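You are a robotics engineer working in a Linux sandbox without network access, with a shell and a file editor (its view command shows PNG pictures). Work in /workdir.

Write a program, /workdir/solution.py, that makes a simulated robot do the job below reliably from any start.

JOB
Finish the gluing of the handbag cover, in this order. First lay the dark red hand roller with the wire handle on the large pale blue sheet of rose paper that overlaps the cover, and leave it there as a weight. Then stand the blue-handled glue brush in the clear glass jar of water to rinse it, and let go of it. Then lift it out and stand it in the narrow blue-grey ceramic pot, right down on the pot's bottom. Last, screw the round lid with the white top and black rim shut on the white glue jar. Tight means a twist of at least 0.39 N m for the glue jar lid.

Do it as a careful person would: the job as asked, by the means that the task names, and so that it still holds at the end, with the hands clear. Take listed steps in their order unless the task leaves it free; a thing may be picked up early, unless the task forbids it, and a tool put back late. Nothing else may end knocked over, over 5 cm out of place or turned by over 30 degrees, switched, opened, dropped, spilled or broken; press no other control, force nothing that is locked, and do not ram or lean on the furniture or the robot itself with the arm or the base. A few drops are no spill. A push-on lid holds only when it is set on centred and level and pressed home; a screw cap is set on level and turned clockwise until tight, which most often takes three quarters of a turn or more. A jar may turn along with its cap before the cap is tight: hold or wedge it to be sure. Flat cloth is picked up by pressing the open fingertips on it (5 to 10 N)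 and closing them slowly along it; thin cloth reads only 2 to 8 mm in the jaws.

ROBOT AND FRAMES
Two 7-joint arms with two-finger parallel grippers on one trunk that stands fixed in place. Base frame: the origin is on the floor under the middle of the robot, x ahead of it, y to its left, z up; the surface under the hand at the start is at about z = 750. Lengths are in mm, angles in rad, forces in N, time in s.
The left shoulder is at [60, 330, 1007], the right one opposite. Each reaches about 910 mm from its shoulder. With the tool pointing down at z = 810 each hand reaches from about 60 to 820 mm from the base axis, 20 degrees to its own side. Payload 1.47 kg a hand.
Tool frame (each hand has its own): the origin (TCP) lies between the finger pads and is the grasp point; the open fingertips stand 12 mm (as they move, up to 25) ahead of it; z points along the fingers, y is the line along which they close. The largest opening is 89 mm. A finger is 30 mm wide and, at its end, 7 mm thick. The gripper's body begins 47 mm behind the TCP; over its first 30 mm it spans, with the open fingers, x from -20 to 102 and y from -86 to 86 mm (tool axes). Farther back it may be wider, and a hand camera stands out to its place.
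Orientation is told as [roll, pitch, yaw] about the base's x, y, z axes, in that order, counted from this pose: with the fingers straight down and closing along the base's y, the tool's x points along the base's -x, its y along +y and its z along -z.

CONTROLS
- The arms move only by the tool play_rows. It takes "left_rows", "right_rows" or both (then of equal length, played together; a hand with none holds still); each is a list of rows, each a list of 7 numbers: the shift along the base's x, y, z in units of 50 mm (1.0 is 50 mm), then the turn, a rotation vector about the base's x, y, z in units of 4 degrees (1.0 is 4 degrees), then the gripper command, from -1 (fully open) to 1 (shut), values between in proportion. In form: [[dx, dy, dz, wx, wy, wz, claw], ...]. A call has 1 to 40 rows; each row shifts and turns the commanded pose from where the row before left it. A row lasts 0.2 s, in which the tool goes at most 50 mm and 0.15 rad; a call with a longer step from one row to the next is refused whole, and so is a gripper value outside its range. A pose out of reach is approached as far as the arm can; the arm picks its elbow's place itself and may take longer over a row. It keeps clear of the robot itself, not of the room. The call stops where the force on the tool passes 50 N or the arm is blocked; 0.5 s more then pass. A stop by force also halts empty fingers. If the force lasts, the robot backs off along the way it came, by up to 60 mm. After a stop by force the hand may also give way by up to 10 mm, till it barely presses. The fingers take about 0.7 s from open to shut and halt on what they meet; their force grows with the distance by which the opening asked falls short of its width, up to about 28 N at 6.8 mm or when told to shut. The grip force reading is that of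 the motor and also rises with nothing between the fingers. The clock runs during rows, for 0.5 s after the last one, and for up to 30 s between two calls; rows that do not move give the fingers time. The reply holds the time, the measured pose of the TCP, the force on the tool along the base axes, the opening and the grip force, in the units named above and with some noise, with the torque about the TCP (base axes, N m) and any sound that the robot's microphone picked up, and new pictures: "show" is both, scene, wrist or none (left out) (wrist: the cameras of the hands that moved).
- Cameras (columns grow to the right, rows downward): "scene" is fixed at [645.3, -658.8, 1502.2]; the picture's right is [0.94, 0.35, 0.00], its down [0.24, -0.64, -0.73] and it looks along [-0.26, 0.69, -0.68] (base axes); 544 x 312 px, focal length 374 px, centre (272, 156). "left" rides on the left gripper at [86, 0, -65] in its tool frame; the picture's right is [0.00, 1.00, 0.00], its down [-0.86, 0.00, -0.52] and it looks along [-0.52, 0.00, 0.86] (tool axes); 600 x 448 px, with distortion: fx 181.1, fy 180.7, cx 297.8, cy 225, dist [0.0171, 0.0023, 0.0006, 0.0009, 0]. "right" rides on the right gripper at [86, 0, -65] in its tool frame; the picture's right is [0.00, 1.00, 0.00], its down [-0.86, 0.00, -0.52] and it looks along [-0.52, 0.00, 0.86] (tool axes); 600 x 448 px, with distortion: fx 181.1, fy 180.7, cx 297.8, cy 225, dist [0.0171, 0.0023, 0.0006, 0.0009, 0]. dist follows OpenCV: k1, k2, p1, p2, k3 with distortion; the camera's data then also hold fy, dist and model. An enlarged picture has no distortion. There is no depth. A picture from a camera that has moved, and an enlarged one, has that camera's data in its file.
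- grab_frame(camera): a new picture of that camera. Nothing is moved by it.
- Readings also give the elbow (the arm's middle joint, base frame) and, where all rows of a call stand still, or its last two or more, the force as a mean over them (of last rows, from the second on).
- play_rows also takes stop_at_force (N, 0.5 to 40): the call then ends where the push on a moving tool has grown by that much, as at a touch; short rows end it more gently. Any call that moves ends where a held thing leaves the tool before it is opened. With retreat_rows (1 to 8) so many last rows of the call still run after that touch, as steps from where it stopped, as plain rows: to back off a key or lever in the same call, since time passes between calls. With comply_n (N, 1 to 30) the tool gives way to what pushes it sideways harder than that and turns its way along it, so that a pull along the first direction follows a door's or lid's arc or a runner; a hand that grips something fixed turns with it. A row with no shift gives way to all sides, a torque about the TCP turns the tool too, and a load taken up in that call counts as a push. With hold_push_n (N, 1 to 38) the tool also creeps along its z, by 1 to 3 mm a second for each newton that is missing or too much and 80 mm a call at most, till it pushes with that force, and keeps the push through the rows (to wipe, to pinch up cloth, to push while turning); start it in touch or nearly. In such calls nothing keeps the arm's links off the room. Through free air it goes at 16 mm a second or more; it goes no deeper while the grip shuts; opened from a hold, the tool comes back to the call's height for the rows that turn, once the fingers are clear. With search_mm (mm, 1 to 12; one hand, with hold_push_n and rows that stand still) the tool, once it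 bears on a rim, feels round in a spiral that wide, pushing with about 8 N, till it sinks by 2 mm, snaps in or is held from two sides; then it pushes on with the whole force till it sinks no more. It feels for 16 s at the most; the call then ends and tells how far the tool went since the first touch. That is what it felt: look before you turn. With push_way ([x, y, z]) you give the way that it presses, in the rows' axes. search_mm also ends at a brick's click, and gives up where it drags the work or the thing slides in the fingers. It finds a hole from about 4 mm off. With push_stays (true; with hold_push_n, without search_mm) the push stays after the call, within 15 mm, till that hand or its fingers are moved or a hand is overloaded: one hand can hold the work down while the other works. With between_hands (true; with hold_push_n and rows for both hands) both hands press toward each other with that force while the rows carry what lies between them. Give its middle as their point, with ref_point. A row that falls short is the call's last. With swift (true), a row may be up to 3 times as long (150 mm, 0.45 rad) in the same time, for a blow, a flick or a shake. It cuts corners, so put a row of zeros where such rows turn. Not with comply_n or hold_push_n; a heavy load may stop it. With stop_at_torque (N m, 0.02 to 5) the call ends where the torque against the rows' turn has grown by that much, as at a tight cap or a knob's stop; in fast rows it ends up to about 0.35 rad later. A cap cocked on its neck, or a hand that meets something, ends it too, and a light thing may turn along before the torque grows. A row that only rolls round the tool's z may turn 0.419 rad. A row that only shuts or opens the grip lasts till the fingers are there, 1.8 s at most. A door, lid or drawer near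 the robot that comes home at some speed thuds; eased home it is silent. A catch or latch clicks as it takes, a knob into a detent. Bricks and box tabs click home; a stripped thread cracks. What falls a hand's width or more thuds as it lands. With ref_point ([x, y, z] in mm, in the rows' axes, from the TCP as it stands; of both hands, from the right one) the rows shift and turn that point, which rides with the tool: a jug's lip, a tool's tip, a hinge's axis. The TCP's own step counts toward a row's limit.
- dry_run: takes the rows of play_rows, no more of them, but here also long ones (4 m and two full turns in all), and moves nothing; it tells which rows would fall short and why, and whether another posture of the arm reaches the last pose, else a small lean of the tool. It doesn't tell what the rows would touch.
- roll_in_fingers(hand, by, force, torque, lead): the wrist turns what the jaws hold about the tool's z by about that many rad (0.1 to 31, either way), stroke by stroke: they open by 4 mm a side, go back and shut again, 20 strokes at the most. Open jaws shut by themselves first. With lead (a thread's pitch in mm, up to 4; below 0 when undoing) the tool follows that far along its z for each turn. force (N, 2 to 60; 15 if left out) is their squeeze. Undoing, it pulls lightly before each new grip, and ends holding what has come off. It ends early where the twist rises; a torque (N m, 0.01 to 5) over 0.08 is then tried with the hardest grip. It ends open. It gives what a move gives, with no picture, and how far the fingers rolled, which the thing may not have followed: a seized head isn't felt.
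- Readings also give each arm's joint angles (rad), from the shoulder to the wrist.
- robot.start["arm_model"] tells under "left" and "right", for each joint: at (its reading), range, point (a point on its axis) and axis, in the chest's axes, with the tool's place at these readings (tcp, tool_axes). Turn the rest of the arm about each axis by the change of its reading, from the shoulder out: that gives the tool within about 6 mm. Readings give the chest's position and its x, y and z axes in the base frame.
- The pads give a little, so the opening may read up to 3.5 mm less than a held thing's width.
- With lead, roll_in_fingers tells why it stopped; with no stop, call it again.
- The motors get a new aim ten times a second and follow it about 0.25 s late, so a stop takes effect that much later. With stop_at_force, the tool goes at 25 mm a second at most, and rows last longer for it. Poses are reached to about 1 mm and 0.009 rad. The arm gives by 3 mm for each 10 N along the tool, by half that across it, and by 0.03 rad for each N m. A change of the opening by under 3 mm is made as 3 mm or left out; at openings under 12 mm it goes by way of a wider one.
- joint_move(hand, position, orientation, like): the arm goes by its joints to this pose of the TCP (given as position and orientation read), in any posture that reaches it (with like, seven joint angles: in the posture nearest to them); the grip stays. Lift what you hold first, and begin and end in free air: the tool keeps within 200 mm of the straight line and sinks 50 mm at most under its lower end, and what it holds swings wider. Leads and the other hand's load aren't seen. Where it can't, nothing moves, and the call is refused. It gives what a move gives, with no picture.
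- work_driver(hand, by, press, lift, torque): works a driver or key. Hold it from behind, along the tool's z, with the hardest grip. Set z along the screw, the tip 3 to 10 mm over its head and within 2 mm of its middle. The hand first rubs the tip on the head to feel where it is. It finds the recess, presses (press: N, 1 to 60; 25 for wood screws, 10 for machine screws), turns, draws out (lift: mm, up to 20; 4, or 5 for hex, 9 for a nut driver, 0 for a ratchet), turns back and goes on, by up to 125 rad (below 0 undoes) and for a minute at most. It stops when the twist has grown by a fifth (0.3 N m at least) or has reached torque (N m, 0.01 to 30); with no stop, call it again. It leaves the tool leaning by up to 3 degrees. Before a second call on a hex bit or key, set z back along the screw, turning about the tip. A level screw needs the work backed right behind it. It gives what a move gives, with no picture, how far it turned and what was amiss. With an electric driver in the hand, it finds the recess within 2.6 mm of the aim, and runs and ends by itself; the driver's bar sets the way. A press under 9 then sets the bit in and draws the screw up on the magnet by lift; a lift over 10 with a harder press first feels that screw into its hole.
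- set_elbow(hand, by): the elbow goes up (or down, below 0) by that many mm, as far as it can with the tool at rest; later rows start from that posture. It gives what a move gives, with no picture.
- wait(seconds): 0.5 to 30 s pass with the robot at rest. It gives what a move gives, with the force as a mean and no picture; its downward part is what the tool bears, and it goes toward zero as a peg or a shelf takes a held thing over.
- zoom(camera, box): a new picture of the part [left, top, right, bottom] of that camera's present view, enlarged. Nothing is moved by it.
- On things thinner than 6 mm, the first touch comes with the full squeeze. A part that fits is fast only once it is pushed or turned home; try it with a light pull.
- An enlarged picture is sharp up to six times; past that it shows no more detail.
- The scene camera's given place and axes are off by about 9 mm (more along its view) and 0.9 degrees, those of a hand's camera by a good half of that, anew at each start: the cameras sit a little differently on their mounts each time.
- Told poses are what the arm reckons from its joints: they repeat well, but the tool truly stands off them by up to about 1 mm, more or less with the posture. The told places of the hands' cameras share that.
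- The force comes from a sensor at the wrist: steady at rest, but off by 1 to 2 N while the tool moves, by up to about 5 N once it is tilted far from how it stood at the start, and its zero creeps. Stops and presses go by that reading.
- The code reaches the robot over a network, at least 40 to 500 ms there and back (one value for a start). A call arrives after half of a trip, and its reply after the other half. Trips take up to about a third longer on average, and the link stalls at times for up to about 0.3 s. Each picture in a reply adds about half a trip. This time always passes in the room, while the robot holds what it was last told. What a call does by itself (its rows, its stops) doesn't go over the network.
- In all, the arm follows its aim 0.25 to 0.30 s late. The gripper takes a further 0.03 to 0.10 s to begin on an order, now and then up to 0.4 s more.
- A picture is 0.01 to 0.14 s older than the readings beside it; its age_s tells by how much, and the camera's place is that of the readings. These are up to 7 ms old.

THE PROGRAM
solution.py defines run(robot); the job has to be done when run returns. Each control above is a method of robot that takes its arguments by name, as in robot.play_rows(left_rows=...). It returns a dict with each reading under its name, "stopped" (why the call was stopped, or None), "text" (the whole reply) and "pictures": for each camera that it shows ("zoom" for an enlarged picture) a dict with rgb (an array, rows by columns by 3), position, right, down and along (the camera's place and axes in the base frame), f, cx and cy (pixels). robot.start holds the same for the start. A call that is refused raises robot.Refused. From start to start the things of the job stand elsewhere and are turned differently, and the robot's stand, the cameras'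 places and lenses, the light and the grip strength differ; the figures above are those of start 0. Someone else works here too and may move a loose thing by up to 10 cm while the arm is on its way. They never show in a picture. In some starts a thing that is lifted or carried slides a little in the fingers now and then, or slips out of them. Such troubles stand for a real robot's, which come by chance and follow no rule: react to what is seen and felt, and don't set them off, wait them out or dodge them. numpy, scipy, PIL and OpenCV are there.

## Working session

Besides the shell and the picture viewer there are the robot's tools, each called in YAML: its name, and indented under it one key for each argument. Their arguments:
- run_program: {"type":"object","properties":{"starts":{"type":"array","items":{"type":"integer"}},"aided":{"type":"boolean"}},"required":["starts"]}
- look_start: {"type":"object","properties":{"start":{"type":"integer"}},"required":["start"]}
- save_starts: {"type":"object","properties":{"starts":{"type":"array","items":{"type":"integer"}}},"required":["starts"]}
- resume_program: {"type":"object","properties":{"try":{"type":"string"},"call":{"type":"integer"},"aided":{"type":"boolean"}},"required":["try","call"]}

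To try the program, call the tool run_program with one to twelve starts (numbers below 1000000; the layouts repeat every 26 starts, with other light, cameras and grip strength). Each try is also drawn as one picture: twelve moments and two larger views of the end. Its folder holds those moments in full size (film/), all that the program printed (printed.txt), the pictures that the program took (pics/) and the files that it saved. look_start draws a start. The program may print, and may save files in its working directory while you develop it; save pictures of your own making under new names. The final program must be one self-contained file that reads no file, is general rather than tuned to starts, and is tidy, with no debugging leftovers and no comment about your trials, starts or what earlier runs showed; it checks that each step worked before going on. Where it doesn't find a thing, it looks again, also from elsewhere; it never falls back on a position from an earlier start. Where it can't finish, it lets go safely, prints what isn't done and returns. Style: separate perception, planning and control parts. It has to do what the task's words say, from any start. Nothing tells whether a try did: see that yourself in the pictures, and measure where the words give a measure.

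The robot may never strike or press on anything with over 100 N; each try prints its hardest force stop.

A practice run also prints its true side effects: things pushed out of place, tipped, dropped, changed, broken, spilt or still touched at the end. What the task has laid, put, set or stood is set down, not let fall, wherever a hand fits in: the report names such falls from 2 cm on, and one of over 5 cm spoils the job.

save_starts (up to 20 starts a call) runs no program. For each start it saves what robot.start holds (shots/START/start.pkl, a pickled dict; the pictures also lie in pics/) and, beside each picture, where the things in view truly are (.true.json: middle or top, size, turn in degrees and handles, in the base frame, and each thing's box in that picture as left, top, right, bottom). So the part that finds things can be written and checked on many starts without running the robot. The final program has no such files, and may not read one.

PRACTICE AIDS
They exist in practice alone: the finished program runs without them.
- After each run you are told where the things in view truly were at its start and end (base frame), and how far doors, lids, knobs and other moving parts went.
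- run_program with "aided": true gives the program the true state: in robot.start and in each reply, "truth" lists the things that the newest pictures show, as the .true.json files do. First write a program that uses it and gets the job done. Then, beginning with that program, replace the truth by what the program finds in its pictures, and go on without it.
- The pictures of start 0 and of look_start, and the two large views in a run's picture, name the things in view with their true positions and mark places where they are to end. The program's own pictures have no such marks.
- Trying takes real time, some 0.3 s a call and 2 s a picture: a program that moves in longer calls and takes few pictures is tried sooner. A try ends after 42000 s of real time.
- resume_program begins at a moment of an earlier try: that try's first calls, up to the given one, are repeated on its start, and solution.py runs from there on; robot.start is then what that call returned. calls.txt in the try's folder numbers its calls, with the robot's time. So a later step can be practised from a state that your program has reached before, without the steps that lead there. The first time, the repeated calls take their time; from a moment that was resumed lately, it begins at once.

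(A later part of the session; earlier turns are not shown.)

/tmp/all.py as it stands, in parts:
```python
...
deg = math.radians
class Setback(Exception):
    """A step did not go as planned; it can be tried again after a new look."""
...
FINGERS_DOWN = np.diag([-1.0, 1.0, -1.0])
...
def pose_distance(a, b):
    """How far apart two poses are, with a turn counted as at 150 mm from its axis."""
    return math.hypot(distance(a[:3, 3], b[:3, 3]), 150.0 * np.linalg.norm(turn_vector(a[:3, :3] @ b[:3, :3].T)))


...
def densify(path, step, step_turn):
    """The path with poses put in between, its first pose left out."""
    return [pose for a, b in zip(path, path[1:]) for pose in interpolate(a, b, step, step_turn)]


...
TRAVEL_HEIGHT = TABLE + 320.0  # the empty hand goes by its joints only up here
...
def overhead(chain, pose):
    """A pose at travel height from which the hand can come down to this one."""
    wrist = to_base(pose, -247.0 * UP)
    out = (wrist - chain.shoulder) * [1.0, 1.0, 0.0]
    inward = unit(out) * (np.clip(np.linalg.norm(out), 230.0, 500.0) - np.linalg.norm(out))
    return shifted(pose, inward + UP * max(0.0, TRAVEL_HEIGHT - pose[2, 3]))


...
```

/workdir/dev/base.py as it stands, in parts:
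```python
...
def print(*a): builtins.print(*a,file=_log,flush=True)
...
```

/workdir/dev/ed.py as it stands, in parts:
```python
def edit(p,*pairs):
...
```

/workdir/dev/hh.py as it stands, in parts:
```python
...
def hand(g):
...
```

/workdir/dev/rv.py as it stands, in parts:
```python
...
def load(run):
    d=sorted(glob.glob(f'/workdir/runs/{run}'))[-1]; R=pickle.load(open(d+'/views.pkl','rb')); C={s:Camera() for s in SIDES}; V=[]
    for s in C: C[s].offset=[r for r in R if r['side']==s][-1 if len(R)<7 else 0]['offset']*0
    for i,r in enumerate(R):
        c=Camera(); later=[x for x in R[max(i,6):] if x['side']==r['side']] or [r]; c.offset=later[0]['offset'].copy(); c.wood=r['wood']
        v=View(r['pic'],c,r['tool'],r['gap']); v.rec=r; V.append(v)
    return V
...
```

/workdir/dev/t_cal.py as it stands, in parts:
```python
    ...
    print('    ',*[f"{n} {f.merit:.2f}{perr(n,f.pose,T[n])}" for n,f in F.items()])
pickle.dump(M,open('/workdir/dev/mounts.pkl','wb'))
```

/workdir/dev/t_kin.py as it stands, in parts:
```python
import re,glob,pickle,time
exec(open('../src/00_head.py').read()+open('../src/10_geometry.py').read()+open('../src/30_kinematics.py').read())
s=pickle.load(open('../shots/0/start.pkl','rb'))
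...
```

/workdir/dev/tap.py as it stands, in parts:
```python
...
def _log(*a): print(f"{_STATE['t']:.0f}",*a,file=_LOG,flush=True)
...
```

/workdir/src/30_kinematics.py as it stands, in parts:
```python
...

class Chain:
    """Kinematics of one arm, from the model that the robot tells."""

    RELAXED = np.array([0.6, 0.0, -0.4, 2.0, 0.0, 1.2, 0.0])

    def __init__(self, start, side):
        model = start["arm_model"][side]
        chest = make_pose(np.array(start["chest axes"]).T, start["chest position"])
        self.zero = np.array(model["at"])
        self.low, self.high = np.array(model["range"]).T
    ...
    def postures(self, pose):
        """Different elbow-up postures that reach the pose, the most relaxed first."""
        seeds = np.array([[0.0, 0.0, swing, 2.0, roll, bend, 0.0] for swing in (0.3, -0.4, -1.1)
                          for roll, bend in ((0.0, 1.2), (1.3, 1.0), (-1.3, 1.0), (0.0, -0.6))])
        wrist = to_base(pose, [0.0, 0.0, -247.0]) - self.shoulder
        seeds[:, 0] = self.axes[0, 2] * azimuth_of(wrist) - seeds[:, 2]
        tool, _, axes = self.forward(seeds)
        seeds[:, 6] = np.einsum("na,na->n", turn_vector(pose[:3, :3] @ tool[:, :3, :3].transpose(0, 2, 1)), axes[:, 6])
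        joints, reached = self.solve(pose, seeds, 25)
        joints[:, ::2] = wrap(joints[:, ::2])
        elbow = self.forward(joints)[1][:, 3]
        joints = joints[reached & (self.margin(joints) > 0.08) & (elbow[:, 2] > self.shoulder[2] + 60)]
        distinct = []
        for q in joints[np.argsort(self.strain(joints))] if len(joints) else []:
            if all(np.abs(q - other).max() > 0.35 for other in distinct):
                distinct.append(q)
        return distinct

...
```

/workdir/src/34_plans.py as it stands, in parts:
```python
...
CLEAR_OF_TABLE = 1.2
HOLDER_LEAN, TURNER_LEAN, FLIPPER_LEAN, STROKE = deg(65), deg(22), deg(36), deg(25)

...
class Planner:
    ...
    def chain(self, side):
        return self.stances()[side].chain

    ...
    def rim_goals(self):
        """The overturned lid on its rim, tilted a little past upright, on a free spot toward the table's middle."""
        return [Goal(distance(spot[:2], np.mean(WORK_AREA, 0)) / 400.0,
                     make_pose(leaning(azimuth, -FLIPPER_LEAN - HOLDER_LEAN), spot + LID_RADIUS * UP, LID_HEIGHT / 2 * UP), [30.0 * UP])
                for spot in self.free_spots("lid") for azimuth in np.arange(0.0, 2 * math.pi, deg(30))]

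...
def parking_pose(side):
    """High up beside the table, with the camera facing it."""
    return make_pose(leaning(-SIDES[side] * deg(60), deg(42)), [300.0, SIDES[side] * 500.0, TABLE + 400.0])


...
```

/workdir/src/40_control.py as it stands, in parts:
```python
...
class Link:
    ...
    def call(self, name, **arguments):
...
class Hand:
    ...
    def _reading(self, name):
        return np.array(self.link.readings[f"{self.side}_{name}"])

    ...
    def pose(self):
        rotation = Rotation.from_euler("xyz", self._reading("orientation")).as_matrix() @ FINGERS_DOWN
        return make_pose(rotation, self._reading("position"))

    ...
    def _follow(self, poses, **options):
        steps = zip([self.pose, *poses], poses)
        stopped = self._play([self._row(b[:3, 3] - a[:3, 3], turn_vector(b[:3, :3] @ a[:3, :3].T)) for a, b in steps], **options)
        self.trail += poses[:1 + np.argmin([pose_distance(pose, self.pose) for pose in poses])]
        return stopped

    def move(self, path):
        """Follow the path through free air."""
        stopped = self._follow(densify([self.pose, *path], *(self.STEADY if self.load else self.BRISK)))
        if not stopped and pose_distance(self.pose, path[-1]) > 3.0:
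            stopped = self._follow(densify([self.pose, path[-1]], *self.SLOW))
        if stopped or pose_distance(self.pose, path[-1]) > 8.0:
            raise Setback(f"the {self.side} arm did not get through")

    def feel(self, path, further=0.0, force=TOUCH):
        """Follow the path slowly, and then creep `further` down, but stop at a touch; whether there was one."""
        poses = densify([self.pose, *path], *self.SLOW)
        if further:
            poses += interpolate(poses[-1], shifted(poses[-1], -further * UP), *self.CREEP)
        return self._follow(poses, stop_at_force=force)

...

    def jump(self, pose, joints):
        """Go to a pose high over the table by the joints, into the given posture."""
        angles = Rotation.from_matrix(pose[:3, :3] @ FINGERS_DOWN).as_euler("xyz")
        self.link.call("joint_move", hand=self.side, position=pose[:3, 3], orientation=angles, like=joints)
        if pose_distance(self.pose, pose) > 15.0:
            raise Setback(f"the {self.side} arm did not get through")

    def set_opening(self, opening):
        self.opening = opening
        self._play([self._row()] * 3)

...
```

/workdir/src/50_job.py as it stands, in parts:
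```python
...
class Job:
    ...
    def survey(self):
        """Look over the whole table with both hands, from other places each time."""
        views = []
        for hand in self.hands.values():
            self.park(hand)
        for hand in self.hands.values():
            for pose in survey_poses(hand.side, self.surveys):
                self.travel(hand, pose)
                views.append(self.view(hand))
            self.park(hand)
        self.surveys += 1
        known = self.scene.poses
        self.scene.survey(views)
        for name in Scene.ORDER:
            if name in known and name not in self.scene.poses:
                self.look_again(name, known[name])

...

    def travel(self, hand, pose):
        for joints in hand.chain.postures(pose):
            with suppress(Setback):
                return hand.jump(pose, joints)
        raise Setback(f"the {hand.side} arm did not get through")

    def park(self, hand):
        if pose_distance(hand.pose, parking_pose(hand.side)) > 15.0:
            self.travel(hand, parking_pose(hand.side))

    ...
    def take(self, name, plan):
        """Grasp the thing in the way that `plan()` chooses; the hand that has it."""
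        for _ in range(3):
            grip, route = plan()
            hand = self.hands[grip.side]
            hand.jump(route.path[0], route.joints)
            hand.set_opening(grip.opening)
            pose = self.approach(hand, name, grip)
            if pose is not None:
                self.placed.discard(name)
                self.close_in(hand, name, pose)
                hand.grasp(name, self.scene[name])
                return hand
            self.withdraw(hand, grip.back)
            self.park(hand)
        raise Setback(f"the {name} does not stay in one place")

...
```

```bash
cd /workdir; cat src/24_fitting.py src/26_scene.py; cat dev/tap.py dev/fliptest.py dev/sum.sh dev/ed.py; ls runs
```

```text
EDGE_NOISE = 0.002  # rad, as seen from the camera
HALO = 0.5  # by about this much light and shade make a whole outline look wider or narrower

# A fit changes a thing's pose only by its freedoms: twists, each as large as it may well be off.
Fit = namedtuple("Fit", "shape pose freedoms")
# The merit of a finding is its score, counted in the least score that is convincing.
Finding = namedtuple("Finding", "pose merit")


def pooled(readings):
    """The mean over the points and the views, of which sharp ones count more; and how much of the points is seen."""
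    values, seen, grain = np.moveaxis(np.array(readings), 1, 0)
    weights = seen / (2.0 + grain ** 2)
    return ((values * weights).sum((0, 2)) + 0.05) / (weights.sum((0, 2)) + 0.1), seen.mean(2).sum(0) / math.sqrt(len(seen))


def combined(parts):
    """From 0 to 1: the score of pooled parts that all have to fit, made smaller where little of them is seen."""
    means, coverage = np.moveaxis(np.array(parts), 1, 0)
    return np.prod(np.maximum(means, 0.01), 0) * np.minimum(2.0 * coverage.mean(0), 1.0) ** 2


def patch_parts(views, shape, poses):
    def reading(view, patch):
        colour, seen = view.read(patch.points, view.colours[patch.colour], view.unhidden)
        return 1.0 - colour if patch.lacking else colour, seen, view.grain(patch.points)

    return [pooled([reading(view, patch) for view in views]) for patch in shape.patches(poses)]


def edge_parts(views, shape, poses, margin):
    """For each edge: how much more of its colour lies `margin` inside of it than that far outside."""
    def reading(view, edge):
        grain = view.grain(edge.points)
        reach = np.maximum(margin * edge.slack, 1.6 * grain)
        offsets = np.stack([-np.minimum(reach, edge.depth), reach])[..., None]
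        colour, seen = view.read(edge.points + offsets * edge.outward, view.colours[edge.colour], view.unhidden)
        return colour[0] - colour[1], seen[0] * seen[1], grain

    readings = [[reading(view, edge) for edge in shape.edges(poses, view.eye)] for view in views]
    return [pooled(of_edge) for of_edge in zip(*readings)]


def scores(views, shape, poses, margin=3.0):
    """How well the views show the thing in each pose."""
    return combined(patch_parts(views, shape, poses) + edge_parts(views, shape, poses, margin))


def trace_edges(view, shape, pose, reach):
    """Look across the outline for its true place: planes through the eye, in its axes, and their weights."""
    planes, weights = [], []
    for edge in shape.edges(pose[None], view.eye):
        points, outward = edge.points[0], edge.outward[0]
        offsets = np.maximum(reach, 3.5 * view.grain(points))[:, None] * np.linspace(-1.0, 1.0, 31)
        step, colour, seen = view.read(points[:, None] + offsets[..., None] * outward[:, None],
                                       view.colours[edge.step], view.colours[edge.colour], view.unhidden)
        fall = ndimage.gaussian_filter1d(-np.diff(step), 1.0, mode="nearest")
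        inner = ndimage.maximum_filter1d(colour, 10, origin=4)
        outer = ndimage.minimum_filter1d(colour, 10, origin=-5)
        clarity = np.maximum(inner[:, :-1] - outer[:, 1:], 0.0)
        rows, peak = np.arange(len(points)), (fall * clarity).argmax(1)
        share = np.maximum(fall - 0.5 * fall[rows, peak, None], 0.0) * (np.abs(np.arange(30) - peak[:, None]) < 7)
        offset = (share * (offsets[:, 1:] + offsets[:, :-1]) / 2).sum(1) / (share.sum(1) + 1e-9)
        ray = unit(points + offset[:, None] * outward - view.eye)
        planes.append(unit(outward - ray * np.sum(outward * ray, 1, keepdims=True)) @ view.pose[:3, :3])
        weights.append(ramp(clarity[rows, peak], 0.2, 0.6) * (seen.min(1) > 0.99) * (peak > 0) * (peak < 29))
    return np.vstack(planes), np.concatenate(weights)


def edge_misses(camera_pose, shape, poses, planes):
    """For each pose of the thing: the angles by which its outline misses the planes."""
    points = np.hstack([edge.points for edge in shape.edges(poses, camera_pose[:3, 3])])
    return np.sum(unit(to_local(camera_pose, points)) * planes, -1)


def robust_step(misses, slopes, weights, tolerance, drift):
    """The change of the unknowns that best removes the misses and their drift, with outliers discounted."""
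    change = np.zeros(len(drift))
    for _ in range(8):
        trust = weights / (1 + ((misses + slopes @ change) / tolerance) ** 2) / EDGE_NOISE ** 2
        change = -np.linalg.solve((slopes.T * trust) @ slopes + np.eye(len(drift)), (slopes.T * trust) @ misses + drift)
    return change


def settle(views, fits, reaches, cameras=()):
    """The things' poses that fit the edges seen; the places of `cameras` are fitted along with them."""
    ends = np.cumsum([6] * len(cameras) + [len(fit.freedoms) for fit in fits])
    columns = [slice(*pair) for pair in zip([0, *ends], ends)]
    unknown = np.zeros(ends[-1])
    for camera, column in zip(cameras, columns):
        unknown[column] = (camera.offset - camera.expected) / camera.play
    tiny = 0.003
    for reach in reaches:
        misses, slopes, halos, weights = [], [], [], []
        for view, (fit, column) in itertools.product(views, zip(fits, columns[len(cameras):])):
            trials = unknown[column] + tiny * np.eye(len(fit.freedoms) + 1)[:, 1:]
            poses = nudged(fit.pose, trials @ fit.freedoms)
            planes, weight = trace_edges(view, fit.shape, poses[0], reach)
            miss = edge_misses(view.pose, fit.shape, poses, planes)
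            slope = np.zeros((len(weight), len(unknown)))
            slope[:, column] = (miss[1:] - miss[0]).T / tiny
            if view.camera in cameras:
                moved = [edge_misses(view.camera.place(view.told, tiny * step), fit.shape, poses[:1], planes)[0]
                         for step in np.diag(view.camera.play)]
                slope[:, columns[cameras.index(view.camera)]] = (moved - miss[0]).T / tiny
            misses.append(miss[0])
            halos.append(np.full((len(weight), 1), HALO / distance(view.eye, fit.pose[:3, 3])))
            slopes.append(slope)
            weights.append(weight)
        nearest = min(distance(view.eye, fit.pose[:3, 3]) for view in views for fit in fits)
        tolerance = max(EDGE_NOISE, 0.25 * reach / nearest)
        slopes = np.hstack([np.vstack(slopes), block_diag(*halos)])
        drift = np.pad(unknown, (0, len(halos)))
        unknown += robust_step(np.concatenate(misses), slopes, np.concatenate(weights), tolerance, drift)[:len(unknown)]
        for camera, column in zip(cameras, columns):
            camera.offset = camera.expected + unknown[column] * camera.play
        for view in views if cameras else ():
            view.refresh()
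    return [nudged(fit.pose, unknown[column] @ fit.freedoms) for fit, column in zip(fits, columns[len(cameras):])]


def best_of(findings):
    return max(findings, key=lambda finding: finding.merit)


def best_finding(views, shape, poses, freedoms, margin=3.0):
    """Settle the most promising of the poses, and tell the best one."""
    rough = scores(views, shape, poses, max(margin, 6.0)) / shape.convincing
    findings = []
    while not findings or (len(findings) < 4 and rough.max() > 0.6 * best_of(findings).merit):
        start = poses[rough.argmax()]
        rough[np.linalg.norm((poses - start)[:, :3] * [80.0, 80.0, 80.0, 1.0], axis=(1, 2)) < 20.0] = 0.0
        pose, = settle(views, [Fit(shape, start, freedoms)], (margin + 6.0, margin + 3.0, margin))
        findings.append(Finding(pose, scores(views, shape, pose[None], margin)[0] / shape.convincing))
    return best_of(findings)


def find_on_table(views, shape, area, margin=3.0):
    """The pose in which the views best show the thing, on those cells of the table that `area` marks."""
    some = (slice(None, None, shape.stride),) * 2
    spots = table_grid()[some][area[some]]
    promise = combined(patch_parts(views, shape, shape.laid(spots, 0.0)))
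    spots = spots[np.argsort(-promise)[:min(np.sum(promise >= 0.5 * promise.max()), 8000 // len(shape.headings))]]
    poses = np.vstack([shape.laid(spots, azimuth) for azimuth in shape.headings])
    return best_finding(views, shape, poses, shape.freedoms, margin)


def find_near(views, shape, pose, freedoms, counts):
    """The pose in which the views best show the thing; each freedom is searched in `counts` steps each way."""
    steps = [np.linspace(-1.0, 1.0, 2 * count + 1) * (count > 0) for count in counts]
    return best_finding(views, shape, nudged(pose, np.array(list(itertools.product(*steps))) @ freedoms), freedoms)


def calibrate(views, area):
    """Find how the cameras sit, by making all views agree on the outlines of the things."""
    cameras = list(dict.fromkeys(view.camera for view in views))
    for names, margin, reaches in ((("paper", "lid"), 12.0, (25, 18, 12, 8)),
                                   (("paper", "lid", "pot", "jar", "brush"), 6.0, (10, 6, 4, 3))):
        findings = {SHAPES[name]: find_on_table(views, SHAPES[name], area, margin) for name in names}
        fits = [Fit(shape, pose, shape.freedoms) for shape, (pose, merit) in findings.items() if merit > 1.0]
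        if fits:
            settle(views, fits, reaches, cameras)


def witnesses(views, points, colour):
    """How many views see each point, and how many of these see bare ground there, without the colour."""
    maps = [view.read(points, cv2.dilate(view.colours[colour], np.ones((2, 2))), view.unhidden) for view in views]
    filled, seen = np.moveaxis(np.array(maps), 1, 0)
    return (seen > 0.99).sum(0), ((seen > 0.99) & (filled < 0.4)).sum(0)


def map_table(views):
    """For each cell of the work area: how far inside of the table's edge it lies."""
    seen, bare = witnesses(views, table_grid(), "not wood")
    wooden = ndimage.binary_opening((bare > 0.6 * seen), iterations=2).astype(np.uint8)
    if wooden.mean() < 0.1:
        raise Setback("the table is not to be seen")
    table = cv2.fillConvexPoly(np.zeros_like(wooden), cv2.convexHull(cv2.findNonZero(wooden)), 1)
    return ndimage.distance_transform_edt(table) * CELL


def map_clutter(views, area, things):
    """For a stack of cells over each one of the table: how far it is from whatever stands there besides the things."""
    grid, standing = table_grid(), area.copy()
    for name, pose in things.items():
        standing &= thing_distance(name, pose, grid + 6.0 * UP) > 9.0
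    heights = np.zeros(standing.shape)
    for level in np.arange(3.0, 160.0, CELL):
        if not standing.any():
            break
        seen, bare = witnesses(views, grid[standing] + level * UP, "clutter")
        standing[standing] = (seen > 0) & (bare == 0)
        heights[standing] = level + CELL / 2
    return (ndimage.distance_transform_edt(np.arange(0.0, 220.0, CELL) >= heights[..., None]) * CELL).astype(np.float32)


def find_standing_brush(views, name, foot):
    """The brush on the bottom of the vessel that has its foot there: against the rim or, less likely, standing free."""
    vessel, shape = VESSELS[name], STANDING_BRUSH[name]
    upright = make_pose(FINGERS_DOWN, foot + VESSEL_FLOOR * UP, BRUSH_TIP * UP)
    tilts = [twist_about(upright, vector, foot) for vector in np.diag([0.12, 0.12, 0.0])[:2]]
    free = find_near(views, shape, upright, np.vstack([tilts, np.diag([9.0, 9.0, 1.5, 0.0, 0.0, 0.0])[:3]]), (3, 3, 1, 1, 0))
    radius, findings = vessel.mouth - 7.0, [Finding(free.pose, 0.7 * free.merit)]
    for back, aside in ((0.97, 0.0), (0.85, 0.4), (0.85, -0.4), (0.6, 0.0), (0.2, 0.0)):
        tips = foot + (VESSEL_FLOOR + 3.0) * UP + radius * (aside * np.cross(UP, circle(72)) - back * circle(72))
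        rests = foot + vessel.height * UP + radius * circle(72)
        poses = make_pose(turn([turn_between(-UP, way) for way in tips - rests]) @ FINGERS_DOWN, tips, BRUSH_TIP * UP)
        best = combined(edge_parts(views, shape, poses, 6.0)[:1]).argmax()
        tip, rest, pose = tips[best], rests[best], poses[best]
        pivot = np.array([*tip[:2], tip[2] + distance(tip, rest) ** 2 / (rest - tip)[2]])
        turns = ((0.2 * UP, foot), (0.15 * UP, rest), (0.03 * unit(np.cross(UP, rest - tip)), pivot))
        freedoms = [twist_about(pose, vector, centre) for vector, centre in turns]
        findings.append(best_finding(views, shape, pose[None], np.vstack([freedoms, 1.5 * np.eye(6)[:3]])))
    return best_of(findings)


def find_lid_on_jar(views, foot):
    pose = make_pose(np.eye(3), foot + LID_SEATED * UP)
    return find_near(views, LID_ON_JAR, pose, np.diag([4.0, 4.0, 8.0, 0.08, 0.08, 0.0])[:5], (1, 1, 2, 0, 0))


def find_held(views, name, tool, pose):
    """A thing in the fingers. It can have slid along the pads and turned about the line between them."""
    x, y, z = tool[:3, :3].T
    nil = np.zeros(3)
    if name == "brush":
        shifts = [20.0 * pose[:3, 2], 6.0 * pose[:3, 0], 2.0 * y]
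        turns, counts = [0.5 * y, 0.02 * pose[:3, 0]], (4, 1, 0, 12, 0)
    else:
        shifts, turns, counts = [9.0 * x, 6.0 * z, 2.0 * y], [0.3 * y], (3, 2, 0, 3)
    freedoms = np.array([[*shift, *nil] for shift in shifts] + [[*nil, *vector] for vector in turns])
    unmoved = best_finding(views, HELD_SHAPES[name], pose[None], 0.1 * freedoms)
    slid = find_near(views, HELD_SHAPES[name], pose, freedoms, counts)
    return slid if slid.merit > 1.3 * unmoved.merit else unmoved


class Scene:
    """What is known of the table: the poses of the job's things, and the clutter around them."""

    ORDER = ("paper", "glass", "pot", "jar", "roller", "brush", "lid")

    def __init__(self):
        self.poses = {}
        self.inland = self.clutter = None

    def __getitem__(self, name):
        if name not in self.poses:
            raise Setback(f"the {name} is not to be seen")
        return self.poses[name]

    def place(self, name):
        return self[name][:3, 3]

    @property
    def area(self):
        """The cells of the table on which a thing can be."""
        return self.inland > 10.0

    def survey(self, views):
        """Take everything in anew."""
        self.inland, self.poses = map_table(views), {}
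        calibrate(views, self.area)
        for name in self.ORDER:
            finding = self._search(views, name)
            if finding.merit > 1.0:
                self.poses[name] = finding.pose
        self.clutter = map_clutter(views, self.area, self.poses)

    def align(self, view):
        """Fit the view's camera to the things that stand on the table."""
        fits = [Fit(SHAPES[name], pose, 0.05 * SHAPES[name].freedoms) for name, pose in self.poses.items()
                if name not in ("roller", "brush") and pose[2, 3] < TABLE + 10.0]
        if fits:
            settle([view], fits, (20, 12, 8, 5), [view.camera])

    def _search(self, views, name):
        findings = [find_on_table(views, SHAPES[name], self.area)]
        if name == "brush":
            findings += [find_standing_brush(views, vessel, self.place(vessel)) for vessel in STANDING_BRUSH if vessel in self.poses]
        if name == "jar":
            findings.append(find_on_table(views, CLOSED_JAR, self.area))
        if name == "lid" and "jar" in self.poses:
            findings.append(find_lid_on_jar(views, self.place("jar")))
        if name == "lid" and best_of(findings).merit < 1.0:
            findings.append(find_on_table(views, OVERTURNED_LID, self.area))
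        return best_of(findings)

    def _shape(self, name):
        """How the thing looks in its present state, with a hand near."""
        if name == "lid":
            return OVERTURNED_LID if self.lid_overturned() else SHADED_LID
        return CLOSED_JAR if name == "jar" and self.lid_on_jar() else SHAPES[name]

    def _trace(self, views, name):
        """The thing where it was or else, if that place is in sight, around there."""
        vessel = self.vessel_of_brush()
        if name == "brush" and vessel:
            self.review(views, vessel)
            return find_standing_brush(views, vessel, self.place(vessel))
        if name == "lid" and self.lid_on_jar():
            return find_lid_on_jar(views, self.place("jar"))
        shape = self._shape(name)
        finding, spot = best_finding(views, shape, self[name][None], shape.freedoms), to_base(self[name], shape.anchor)
        if finding.merit < 1.2 and any(view.sees(spot) for view in views):
            around = find_on_table(views, shape, self.area & (np.linalg.norm(table_grid() - spot, axis=-1) < 125.0))
            if around.merit > max(1.0, 1.8 * finding.merit):
                return around
        return finding

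    def review(self, views, name):
        """Look for a thing that was seen before. How far it has moved; None if it is not seen."""
        before, finding = self.place(name), self._trace(views, name)
        if finding.merit < 0.6:
            return None
        self.put(name, finding.pose)
        return distance(self.place(name), before)

    def notice(self, views, name):
        """Take note if the views show plainly that the thing has been moved; how far, or else 0."""
        if name not in self.poses:
            return 0.0
        finding = self._trace(views, name)
        moved = distance(finding.pose[:3, 3], self.place(name))
        if finding.merit < 1.3 or moved < 20.0:
            return 0.0
        self.put(name, finding.pose)
        return moved

    def put(self, name, pose):
        """Note the thing's new pose; what stands in it or lies on it has gone along."""
        rider = "brush" if name == self.vessel_of_brush() else "lid" if name == "jar" and self.lid_on_jar() else None
        if rider:
            self.poses[rider] = shifted(self[rider], pose[:3, 3] - self.place(name))
        self.poses[name] = pose

    def clutter_distance(self, points):
        cells = (points - [*WORK_AREA[0], TABLE]) / CELL
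        within = np.clip(cells, 0, np.array(self.clutter.shape) - 1)
        nearest = ndimage.map_coordinates(self.clutter, np.moveaxis(within, -1, 0), order=1)
        return nearest + np.linalg.norm(cells - within, axis=-1) * CELL - CELL / 2

    def has_room(self, name, spot):
        """Whether the spot is bare table, well away from the edge and from everything but this thing."""
        cell = (spot[:2, None] - np.reshape(WORK_AREA[0], (2, 1))) / CELL
        gaps = [thing_distance(other, pose, spot + 5.0 * UP) for other, pose in self.poses.items() if other != name]
        return (ndimage.map_coordinates(self.inland, cell, order=1)[0] > 60.0
                and min(self.clutter_distance(spot[None])[0], *gaps) > 50.0
                and np.any(np.abs(to_local(self["paper"], spot)[:2]) > PAPER_SIZE / 2 + 40.0))

    def roller_on_paper(self):
        ends = to_local(self["paper"], to_base(self["roller"], [(0, -35, 0), (0, 35, 0), (-70, 0, 0)]))
        return bool(np.all(np.abs(ends[:, :2]) < PAPER_SIZE / 2))

    def vessel_of_brush(self):
        """The name of the vessel on whose bottom the brush stands, if any."""
        for name in ("glass", "pot"):
            if name in self.poses and "brush" in self.poses and self["brush"][2, 2] < -0.7:
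                tip = to_base(self["brush"], BRUSH_TIP * UP) - self.place(name)
                if np.linalg.norm(tip[:2]) < VESSELS[name].radius + 6.0 and tip[2] < VESSEL_FLOOR + 14.0:
                    return name
        return None

    def lid_overturned(self):
        return self["lid"][2, 2] < 0.0

    def lid_on_jar(self):
        return ("lid" in self.poses and "jar" in self.poses
                and distance(self.place("lid"), self.place("jar") + LID_SEATED * UP) < 15.0)




# ---------------- development tap (not part of the final program) ----------------
import pickle, time, traceback
_LOG=open('log.txt','w'); _VIEWS=[]; _STATE={'truth':{},'t':0.0,'job':None}
np.set_printoptions(precision=1,suppress=True,linewidth=200)
def _log(*a): print(f"{_STATE['t']:.0f}",*a,file=_LOG,flush=True)
def _d(p): return f"{p[:3,3].round(1)} az{math.degrees(azimuth_of(p[:3,2])):.0f}/{math.degrees(math.acos(max(-1,min(1,-p[2,2])))):.1f}"
_TN={'paper':'rose paper','lid':'glue jar lid','roller':'brayer roller','brush':'glue brush','glass':'rinsing jar','pot':'brush pot','jar':'glue jar'}
def _err(name,pose):
    t=_STATE['truth'].get(_TN[name])
    if not t or 'centre' not in t: return ''
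    c={'brush':55.5*UP,'roller':11*UP,'lid':6.25*UP,'paper':0*UP}.get(name,UP*VESSELS[name].height/2 if name in VESSELS else 0)
    return f"err{to_base(pose,c)-t['centre']}"
def _wrap(cls,name):
    def deco(f):
        old=getattr(cls,name); setattr(cls,name,lambda *a,**k:f(old,*a,**k))
    return deco
_N=[0]
@_wrap(Link,'call')
def _(old,self,name,**k):
    _N[0]+=1
    try: r=old(self,name,**k)
    except Setback as e: _log('REFUSED',name,str(e)[:200]); raise
    _STATE['t']=self.readings.get('t',0)
    if name in('grab_frame','zoom') and r.get('truth'):
        for t in r['truth']:
            if 'centre' in t: _STATE['truth'][t['name']]=t
    if r.get('stopped') and 'as much as was asked' not in r['stopped'] and 'amount asked' not in r['stopped']: _log('STOP',_N[0],r['stopped'][:150])
    for line in r.get('text','').splitlines():
        if 'sound' in line.lower() or 'heard' in line.lower(): _log('SOUND',line[:150])
    return r
@_wrap(View,'__init__')
def _(old,self,picture,camera,tool,gap):
    old(self,picture,camera,tool,gap); self.index=len(_VIEWS)
    _VIEWS.append(dict(pic=picture,side=min(SIDES,key=lambda s:distance(_STATE['job'].hands[s].pose[:3,3],tool[:3,3])),sway=camera.play is Camera.SWAY,tool=tool,gap=gap,offset=camera.offset.copy(),wood=camera.wood,call=_N[0],
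        poses=dict(_STATE['job'].scene.poses),loads={s:h.load and (h.load.name,h.load.pose) for s,h in _STATE['job'].hands.items()},
        stances={s:(h.pose,h.stance.joints,h.gap) for s,h in _STATE['job'].hands.items()},truth=dict(_STATE['truth'])))
_M={}
@_wrap(Scene,'_search')
def _(old,self,views,name):
    f=old(self,views,name); _M[name]=f.merit; return f
@_wrap(Scene,'survey')
def _(old,self,views):
    old(self,views); _log('survey v',views[0].index,' '.join(f"{n} {_M[n]:.1f}{_err(n,p) or p[:3,3].round()}" for n,p in self.poses.items()),'MISSING' if len(self.poses)<7 else '')
_SC=[0]
_bf=best_finding
def best_finding(*a,**k):
    f=_bf(*a,**k); _SC[0]=f.merit; return f
_fh=find_held
def find_held(*a):
    f=_fh(*a); _SC[0]=f.merit; return f
@_wrap(Scene,'_trace')
def _(old,*a):
    f=old(*a); _SC[0]=f.merit; return f
@_wrap(Scene,'review')
def _(old,self,views,name):
    m=old(self,views,name); _log(' review',name,'v',[v.index for v in views],'moved',m and round(m,1),f"m{_SC[0]:.2f}",_err(name,self.poses[name]),_d(self.poses[name]) if name=='brush' else ''); return m
@_wrap(Scene,'notice')
def _(old,self,views,name):
    m=old(self,views,name)
    if m: _log(' NOTICE',name,'v',[v.index for v in views],'moved',round(m,1),f"m{_SC[0]:.2f}",_err(name,self.poses[name]))
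    return m
@_wrap(Job,'review_load')
def _(old,self,hand,views):
    b=hand.load.pose; e=_err(hand.load.name,hand.load_pose); old(self,hand,views); a=hand.load.pose
    _log(' held',hand.load.name,'v',[v.index for v in views],f"m{_SC[0]:.2f}",'shift',(a-b)[:3,3],'turn',np.degrees(turn_vector(a[:3,:3]@b[:3,:3].T)),e,'>',_err(hand.load.name,hand.load_pose))
@_wrap(Planner,'take')
def _(old,self,name,*a,**k):
    t=time.time(); g,r=old(self,name,*a,**k); _log('TAKE',name,g.side,_d(g.pose),f"cost {r.cost:.1f} call {_N[0]} ({time.time()-t:.0f}s)"); return g,r
@_wrap(Planner,'deliver')
def _(old,self,side,load,goals):
    g,r=old(self,side,load,goals); _log('CARRY',load.name,_d(r.path[-1]),f"top {max(p[2,3] for p in r.path):.0f} cost {r.cost:.1f} call {_N[0]}"); return g,r
@_wrap(Hand,'drag')
def _(old,self,s):
    b=self.pose[:3,3]
    try: old(self,s)
    finally: _log(' drag',self.pose[:3,3]-b,'F',self._reading('contact_force'),self.gap,self._reading('grasp_force'))
@_wrap(Hand,'grasp')
def _(old,self,name,pose):
    try: old(self,name,pose)
    finally:
        if not _STATE.get('screw'): _log(' grasp',name,'gap',self.gap,'F',self._reading('contact_force'),self._reading('grasp_force'))
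@_wrap(Hand,'feel')
def _(old,self,path,*a,**k):
    r=old(self,path,*a,**k); _log(' feel',r,'off',self.pose[:3,3]-path[-1][:3,3],'F',self._reading('contact_force')); return r
@_wrap(Hand,'move')
def _(old,self,path):
    try: old(self,path)
    except Setback: _log(' move failed',_d(self.pose),'for',_d(path[-1]),self.stance.joints.round(2).tolist(),self._reading('contact_force')); raise
@_wrap(Hand,'search_seat')
def _(old,self):
    b=self.load_pose; old(self); _log(' search',b[:3,3],'>',self.load_pose[:3,3])
@_wrap(Screwing,'_stroke')
def _(old,self):
    _STATE['screw']=S=[0]; h=self.hand
    try: return old(self)
    finally:
        _STATE['screw']=None; o=_STATE['job'].hands[other_side(h.side)]
        if len(S)>1: _log(f" stroke z{h.pose[2,3]:.1f} gap{h.gap}/{o.gap} F{h._reading('contact_force')} slack {S[1][1]:.2f} other {o.torque_about(self.lid[:3,3]):.2f}",' '.join(f"{math.degrees(wrap(S[1][0]-a)):.0f}:{x-S[1][1]:.2f}" for a,x in S[2:]))
@_wrap(Hand,'torque_about')
def _(old,self,p):
    r=old(self,p)
    if _STATE.get('screw'): _STATE['screw'].append((tool_azimuth(self.pose),r))
    return r
@_wrap(Job,'free_hands')
def _(old,self):
    import sys; _log('SETBACK',sys.exc_info()[1],'call',_N[0]); old(self)
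def run(robot):
    t=time.time(); job=_STATE['job']=Job(robot)
    try:
        if robot.start['t']>250:
            job.placed|={'roller','brush'}; print(job.attempt(job.close_jar) and job.attempt(job.check_all))
        else: job.do()
    except Exception: _log(traceback.format_exc()); raise
    finally:
        _log('END calls',_N[0],'views',len(_VIEWS),f"real {time.time()-t:.0f}s"); pickle.dump(_VIEWS,open('views.pkl','wb'))
s=open('/workdir/solution.py').read()
s=s.replace("        else: job.do()\n","""        else:
            global held_pose
            hp=held_pose
            held_pose=lambda n,p,t: hp(n,p@make_pose(FINGERS_DOWN,LID_HEIGHT*UP) if p[2,2]>0 else p,t)
            job.survey()
            for k in range(4):
                try: job.turn_lid_over(); print('upright',end=' | ')
                except Setback as e:
                    print(e,end=' | ')
                    if 'still lies' not in str(e): job.free_hands(); job.survey()
""")
open('/workdir/solution.py','w').write(s)
#!/bin/bash
# sum.sh RUN [pattern]
for d in $(ls -dv /workdir/runs/$1_start*); do echo "== $(basename $d)"; grep -E "${2:-SETBACK|NOTICE|MISSING|REFUSED|SOUND|STOP|END|None|failed|Trace|Error|held|stroke|search|grasp}" $d/log.txt | grep -v "it sank and bears" | cut -c1-${3:-190}; done
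def edit(p,*pairs):
    p='/workdir/'+p; s=open(p).read()
    for a,b in pairs:
        if isinstance(a,tuple):
            assert s.count(a[0])==1,(p,a,s.count(a[0])); i=s.index(a[0]); j=s.index(a[1],i+1) if a[1] else len(s); s=s[:i]+b+s[j:]
        else:
            assert s.count(a)==1,(p,a,s.count(a)); s=s.replace(a,b)
    open(p,'w').write(s)
002_start0
003_start0
004_start0
005_start0
006_start0
007_start1
008_start0
008_start10
008_start11
008_start12
008_start2
008_start3
008_start4
008_start5
008_start6
008_start7
008_start8
008_start9
009_start0
010_start1
010_start2
010_start3
010_start4
011_start10
011_start11
011_start12
011_start26
011_start27
011_start28
011_start29
011_start5
011_start6
011_start7
011_start8
011_start9
012_start30
012_start31
012_start32
012_start33
012_start34
012_start36
012_start37
012_start53
013_start1045
013_start110
013_start130002
013_start260001
013_start26003
013_start2604
013_start520000
013_start52009
013_start5210
013_start780007
013_start910008
013_start999997
014_start130002
015_start2604
016_start2604
017_start1045
017_start110
017_start130002
017_start999997
018_start1045
018_start2604
018_start999997
```

```bash
cd /workdir; for r in 018_start1045 018_start2604 018_start999997; do echo == $r; cat runs/$r/printed.txt | head -20; grep -vE "review|survey" runs/$r/log.txt | cut -c1-220; done; ls runs/018_start1045; tail -30 runs/018_start1045/calls.txt | cut -c1-200
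```

```text
== 018_start1045
the lid still lies on its back | upright | the left arm did not get through | Traceback (most recent call last):
  File "solution.py", line 2098, in run
    try: job.turn_lid_over(); print('upright',end=' | ')
         ~~~~~~~~~~~~~~~~~^^
  File "solution.py", line 1908, in turn_lid_over
    self.withdraw(hand, UP, "lid")
    ~~~~~~~~~~~~~^^^^^^^^^^^^^^^^^
  File "solution.py", line 1777, in withdraw
    hand.move(way_out(self.planner.room(hand.side, *spared), hand.stance, back))
    ~~~~~~~~~^^^^^^^^^^^^^^^^^^^^^^^^^^^^^^^^^^^^^^^^^^^^^^^^^^^^^^^^^^^^^^^^^^^
  File "solution.py", line 1995, in <lambda>
    old=getattr(cls,name); setattr(cls,name,lambda *a,**k:f(old,*a,**k))
                                                          ~^^^^^^^^^^^^
  File "solution.py", line 2067, in _
    try: old(self,path)
         ~~~^^^^^^^^^^^
  File "solution.py", line 1549, in move
    raise Setback(f"the {self.side} arm did not get through")
<run_path>.Setback: the left arm did not get through

36 TAKE lid right [706.8 -64.5 776.7] az12/36.0 cost 4.3 call 16 (26s)
72  feel True off [-0.4 -1.1 -3.6] F [-0.7  0.3  0.9]
74  grasp lid gap 61.1 F [-1.4  0.2  0.3] 22.1
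74 CARRY lid [549.6 -52.2 779.4] az-30/64.9 top 832 cost 2.7 call 25
87  feel True off [ 0.1  0.2 -3.8] F [-0.4  0.1 -0.6]
92  drag [-10.6   7.2  -7.3] F [ 9.5 -1.8 13.5] 60.8 22.0
128 TAKE lid left [548.  -41.9 776.7] az-84/36.0 cost 2.3 call 47 (12s)
154  feel True off [ 1.1  0.9 -3.6] F [0.5 0.  0.6]
156  grasp lid gap 60.8 F [0.6 0.1 0.1] 21.6
156 CARRY lid [484.3 -51.7 779.5] az-0/65.1 top 832 cost 2.0 call 56
170  feel True off [ 0.4 -0.1 -5. ] F [0.2 0.1 0. ]
175  drag [-16.8  -0.5  -6. ] F [ 0.5  2.  11.2] 60.2 20.5
209 TAKE lid left [477.2 -47.  776.7] az-72/36.0 cost 2.3 call 78 (9s)
236  feel True off [-0.3 -0.7 -3.7] F [0.7 0.4 0.7]
239  grasp lid gap 61.4 F [ 0.4  0.3 -0.3] 21.7
239 CARRY lid [501.3  81.4 779.6] az-0/65.1 top 810 cost 2.2 call 87
251  feel True off [-0.4 -0.1 -7.9] F [ 0.6 -0.1  0.2]
256 STOP 91 stopped in row 20 (left hand): the arm was blocked (hand on something outside); the commanded pose is now the measured one
256  drag [-10.2  -0.7  -3.7] F [ 0.3 -0.2  0. ] 60.8 20.6
258 STOP 93 stopped in row 1 (left hand): the arm was blocked (arm near the robot's body); the commanded pose is now the measured one
258  move failed [490.7  80.6 772.1] az-0/66.7 for [ 490.7   80.6 1070. ] az-0/66.7 [2.03, 1.42, -1.03, 2.58, 0.27, -0.54, 1.46] [ 0.4 -0.1 -0.5]
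258 SETBACK the left arm did not get through call 93
262 STOP 96 stopped in row 1 (left hand): the arm was blocked (arm near the robot's body); the commanded pose is now the measured one
262  move failed [490.7  80.6 772. ] az-0/66.7 for [ 490.7   80.6 1070. ] az-0/66.7 [2.03, 1.42, -1.03, 2.58, 0.27, -0.54, 1.46] [ 0.5  0.1 -0.4]
264 STOP 97 stopped (left hand): the force on the tool passed its limit at 63 N (the readings are from after the stop); the commanded pose is now the measured one
265 STOP 98 stopped (left hand): the force on the tool passed its limit at 56 N (the readings are from after the stop); the commanded pose is now the measured one
266 STOP 99 stopped (left hand): the force on the tool passed its limit at 65 N (the readings are from after the stop); the commanded pose is now the measured one
266 Traceback (most recent call last):
  File "solution.py", line 2098, in run
    try: job.turn_lid_over(); print('upright',end=' | ')
         ~~~~~~~~~~~~~~~~~^^
  File "solution.py", line 1908, in turn_lid_over
    self.withdraw(hand, UP, "lid")
    ~~~~~~~~~~~~~^^^^^^^^^^^^^^^^^
  File "solution.py", line 1777, in withdraw
    hand.move(way_out(self.planner.room(hand.side, *spared), hand.stance, back))
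    ~~~~~~~~~^^^^^^^^^^^^^^^^^^^^^^^^^^^^^^^^^^^^^^^^^^^^^^^^^^^^^^^^^^^^^^^^^^^
  File "solution.py", line 1995, in <lambda>
    old=getattr(cls,name); setattr(cls,name,lambda *a,**k:f(old,*a,**k))
                                                          ~^^^^^^^^^^^^
  File "solution.py", line 2067, in _
    try: old(self,path)
         ~~~^^^^^^^^^^^
  File "solution.py", line 1549, in move
    raise Setback(f"the {self.side} arm did not get through")
<run_path>.Setback: the left arm did not get through

During handling of the above exception, another exception occurred:

Traceback (most recent call last):
  File "solution.py", line 2101, in run
    self.park(hand)
    ~~~~~~~~~^^^^^^
  File "solution.py", line 1772, in park
    self.travel(hand, parking_pose(hand.side))
    ~~~~~~~~~~~^^^^^^^^^^^^^^^^^^^^^^^^^^^^^^^
  File "solution.py", line 1768, in travel
    raise Setback(f"the {hand.side} arm did not get through")
<run_path>.Setback: the left arm did not get through

266 END calls 99 views 24 real 456s
== 018_start2604
the lid still lies on its back | upright | the lid is not to be seen | the lid has slipped out of the fingers | 40 TAKE lid right [708.2 -65.8 776.7] az60/36.0 cost 4.5 call 16 (22s)
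79  feel True off [ 0.9 -0.3 -3.1] F [-1.   0.1 -0.1]
82  grasp lid gap 61.2 F [-0.5  0.2 -1. ] 27.5
82 CARRY lid [551.5 -52.2 778.8] az-30/65.4 top 873 cost 2.7 call 25
94  feel True off [-0.3  0.  -3.5] F [1.7 0.1 0.8]
100  drag [-12.9   7.8  -6.7] F [ 3.6 -3.1 12.2] 61.2 27.9
137 TAKE lid left [545.  -47.2 776.7] az-84/36.0 cost 2.2 call 47 (13s)
166  feel True off [ 0.6 -1.4 -3.5] F [-0.7  0.   0.6]
169  grasp lid gap 60.8 F [-0.9 -0.4 -0.3] 28.7
169 CARRY lid [481.1 -51.1 780.1] az-0/64.7 top 832 cost 1.7 call 56
183  feel True off [-0.  -0.2 -5.9] F [-0.3 -1.1  0.8]
188  drag [-15.2  -0.5  -4.8] F [ 1.6  0.8 12. ] 60.0 25.3
225 TAKE lid left [479.8 -48.6 776.7] az-84/36.0 cost 3.2 call 78 (15s)
258  feel True off [ 0.2 -0.4 -3.4] F [-0.5 -0.3  0.2]
261  grasp lid gap 61.2 F [-0.7 -0.3 -0.2] 27.4
261 CARRY lid [503.   80.7 779. ] az-0/65.0 top 872 cost 2.7 call 87
275  feel True off [ 0.5 -0.1 -4.6] F [ 0.4 -1.2  0.9]
280  drag [-16.5   0.   -6.3] F [ 3.4 -1.5 11.4] 61.2 27.5
319 SETBACK the lid is not to be seen call 113
358 TAKE lid right [498.7  81.5 776.7] az0/36.0 cost 2.6 call 129 (19s)
397  feel True off [ 0.5  0.2 -3. ] F [ 0.3 -0.7  0.8]
400  grasp lid gap 60.8 F [ 0.7  0.3 -0.2] 27.6
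400 CARRY lid [467.5  37.  779.5] az-0/65.1 top 810 cost 2.8 call 138
412 STOP 141 stopped in row 9 (right hand): the held thing left the tool; the commanded pose is now the measured one
412 SETBACK the lid has slipped out of the fingers call 141
451 END calls 159 views 48 real 726s
== 018_start999997
the lid has slipped out of the fingers | the lid has slipped out of the fingers | the lid still lies on its back | upright | 39 TAKE lid right [ 658.7 -165.5  776.7] az60/36.0 cost 4.6 call 16 (17s)
72  feel True off [-0.7  0.6 -3.5] F [ 0.1 -1.4  1.6]
75  grasp lid gap 61.1 F [ 0.  -1.3  0.7] 27.2
75 CARRY lid [ 754.6 -235.7  779.5] az-30/65.1 top 872 cost 2.6 call 25
82 STOP 26 stopped in row 23 (right hand): the held thing left the tool; the commanded pose is now the measured one
82 SOUND heard: thud
82  move failed [ 730.5 -218.4  871.6] az-50/40.8 for [ 754.6 -235.7  809.5] az-30/65.1 [0.34, 0.67, -0.01, 1.51, -0.89, 0.9, 1.79] [0.8 2.2 0.7]
82 SETBACK the lid has slipped out of the fingers call 26
121 TAKE lid right [ 759.5 -268.1  776.7] az-36/36.0 cost 4.7 call 44 (20s)
161  feel True off [-0.1  0.2 -3.9] F [0.9 2.3 1.3]
164  grasp lid gap 61.1 F [0.9 2.2 0.2] 28.0
164 CARRY lid [ 728.6 -216.3  779.4] az-30/65.0 top 831 cost 4.1 call 53
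167 STOP 54 stopped in row 6 (right hand): the held thing left the tool; the commanded pose is now the measured one
167  move failed [ 756.2 -264.6  831.8] az-45/29.7 for [ 728.6 -216.3  809.4] az-30/65.0 [0.54, 0.81, -0.47, 1.48, -0.18, 0.63, -1.93] [0.5 1.9 0.2]
167 SETBACK the lid has slipped out of the fingers call 54
207 TAKE lid right [ 757.5 -276.4  776.7] az-24/36.0 cost 4.7 call 72 (29s)
253  feel True off [ 0.8  0.3 -3.8] F [1.2 2.4 1.5]
256  grasp lid gap 61.1 F [1.1 2.3 0.7] 28.1
256 CARRY lid [ 726.8 -224.3  779.7] az-30/65.2 top 831 cost 4.3 call 81
275  feel True off [ 0.3  0.4 -3. ] F [1.7 2.8 1.6]
280  drag [-12.8   7.3  -5.7] F [4.  1.5 8.4] 61.1 28.4
320 TAKE lid right [ 728.7 -221.6  776.7] az24/36.0 cost 4.2 call 105 (21s)
358  feel True off [-0.5 -0.5 -3.6] F [0.9 0.  1.7]
361  grasp lid gap 61.1 F [0.9 0.8 1.1] 28.1
361 CARRY lid [ 745.1 -237.5  779.4] az-30/65.1 top 832 cost 3.2 call 114
377  feel True off [-1.3  0.7 -3.9] F [1.6 2.9 1.6]
382  drag [-14.    9.6  -7.4] F [ 0.9  2.6 12.5] 60.8 27.1
420 END calls 136 views 38 real 680s
calls.txt
film
film.png
log.txt
pics
printed.txt
solution.py
views.pkl
70 193.7 s grab_frame
71 195.2 s joint_move
72 200.9 s joint_move
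73 200.9 s grab_frame
74 203.7 s joint_move
75 203.8 s grab_frame
76 206.5 s joint_move
77 206.6 s grab_frame
78 208.9 s joint_move
79 226.4 s joint_move
80 229.0 s play_rows
81 230.8 s play_rows
82 230.8 s grab_frame
83 231.9 s play_rows
84 232.1 s grab_frame
85 236.2 s play_rows
86 237.0 s play_rows
87 238.6 s play_rows
88 247.2 s play_rows
89 248.0 s play_rows
90 251.4 s play_rows
91 255.8 s play_rows
92 257.4 s play_rows
93 258.1 s play_rows
94 260.1 s play_rows
95 261.3 s play_rows
96 262.0 s play_rows
97 263.5 s joint_move
98 264.8 s joint_move
99 266.1 s joint_move
```

```bash
cd /workdir; cat > /tmp/e.py <<'EOF'
import sys; sys.path.insert(0,'/workdir/dev')
from ed import edit
edit('src/40_control.py',
(('    def move(self, path):','    def feel('),'''    def _keep_elbow_up(self):
        """The arm picks its elbow's place itself; low down, the elbow would come to a stand against the trunk."""
        sag = self.chain.shoulder[2] + ELBOW_RISE - self._reading("elbow")[2]
        if sag > 5.0:
            self.link.call("set_elbow", hand=self.side, by=sag + 100.0)

    def move(self, path):
        """Follow the path through free air."""
        stopped = self._follow(densify([self.pose, *path], *(self.STEADY if self.load else self.BRISK)))
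        self._keep_elbow_up()
        if not stopped and pose_distance(self.pose, path[-1]) > 3.0:
            stopped = self._follow(densify([self.pose, path[-1]], *self.SLOW))
        if stopped or pose_distance(self.pose, path[-1]) > 8.0:
            raise Setback(f"the {self.side} arm did not get through")

'''),
(('    def jump(','    def set_opening('),'''    def jump(self, pose, postures=None):
        """Go by the joints, high over the table, to the pose, in the first posture that the robot accepts."""
        if self.pose[2, 3] < TRAVEL_HEIGHT - 80.0 and self.feel([overhead(self.chain, self.pose)], force=self.PRESS):
            raise Setback(f"the {self.side} hand does not get clear of the table")
        angles = Rotation.from_matrix(pose[:3, :3] @ FINGERS_DOWN).as_euler("xyz")
        for joints in postures or self.chain.postures(pose):
            with suppress(Setback):
                self.link.call("joint_move", hand=self.side, position=pose[:3, 3], orientation=angles, like=joints)
                break
        if pose_distance(self.pose, pose) > 15.0:
            raise Setback(f"the {self.side} arm did not get through")

'''))
edit('src/30_kinematics.py',
('class Chain:\n','ELBOW_RISE = 60.0  # the least height of an elbow over its shoulder\n\n\nclass Chain:\n'),
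('self.shoulder[2] + 60)','self.shoulder[2] + ELBOW_RISE)'))
edit('src/50_job.py',
(('    def travel(','    def park('),''),
('self.travel(hand, parking_pose(hand.side))','hand.jump(parking_pose(hand.side))'),
('self.travel(hand, pose)','hand.jump(pose)'),
('hand.jump(route.path[0], route.joints)','hand.jump(route.path[0], [route.joints])'))
edit('src/34_plans.py',
('HOLDER_LEAN, TURNER_LEAN, FLIPPER_LEAN, STROKE = deg(65), deg(22), deg(36), deg(25)',
 'HOLDER_LEAN, TURNER_LEAN, STROKE = deg(65), deg(22), deg(25)\nFLIPPER_LEAN, FLIP = deg(38), deg(100)'),
('-FLIPPER_LEAN - HOLDER_LEAN','-FLIP'))
edit('src/26_scene.py',
('        self.inland = self.clutter = None\n','        self.inland, self.clutter = None, np.full((1, 1, 1), 1000.0)\n'))
edit('dev/tap.py',
("    if name in('grab_frame','zoom') and","    if name=='set_elbow': _log('ELBOW',k,r[k['hand']+'_elbow'],r[k['hand']+'_joint angles'])\n    if name in('grab_frame','zoom') and"))
EOF
python /tmp/e.py; dev/build.sh; python dev/fliptest.py; python - <<'EOF'
import pickle,glob
z=[]
for f in glob.glob('/workdir/shots/*/start.pkl'):
    s=pickle.load(open(f,'rb')); z.append((s['left_position'][2],s['right_position'][2]))
import numpy as np; print(len(z),np.min(z,0),np.max(z,0))
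EOF
```

```text
2106 lines
13 [1020.5  999.9] [1100.4 1103.4]
```

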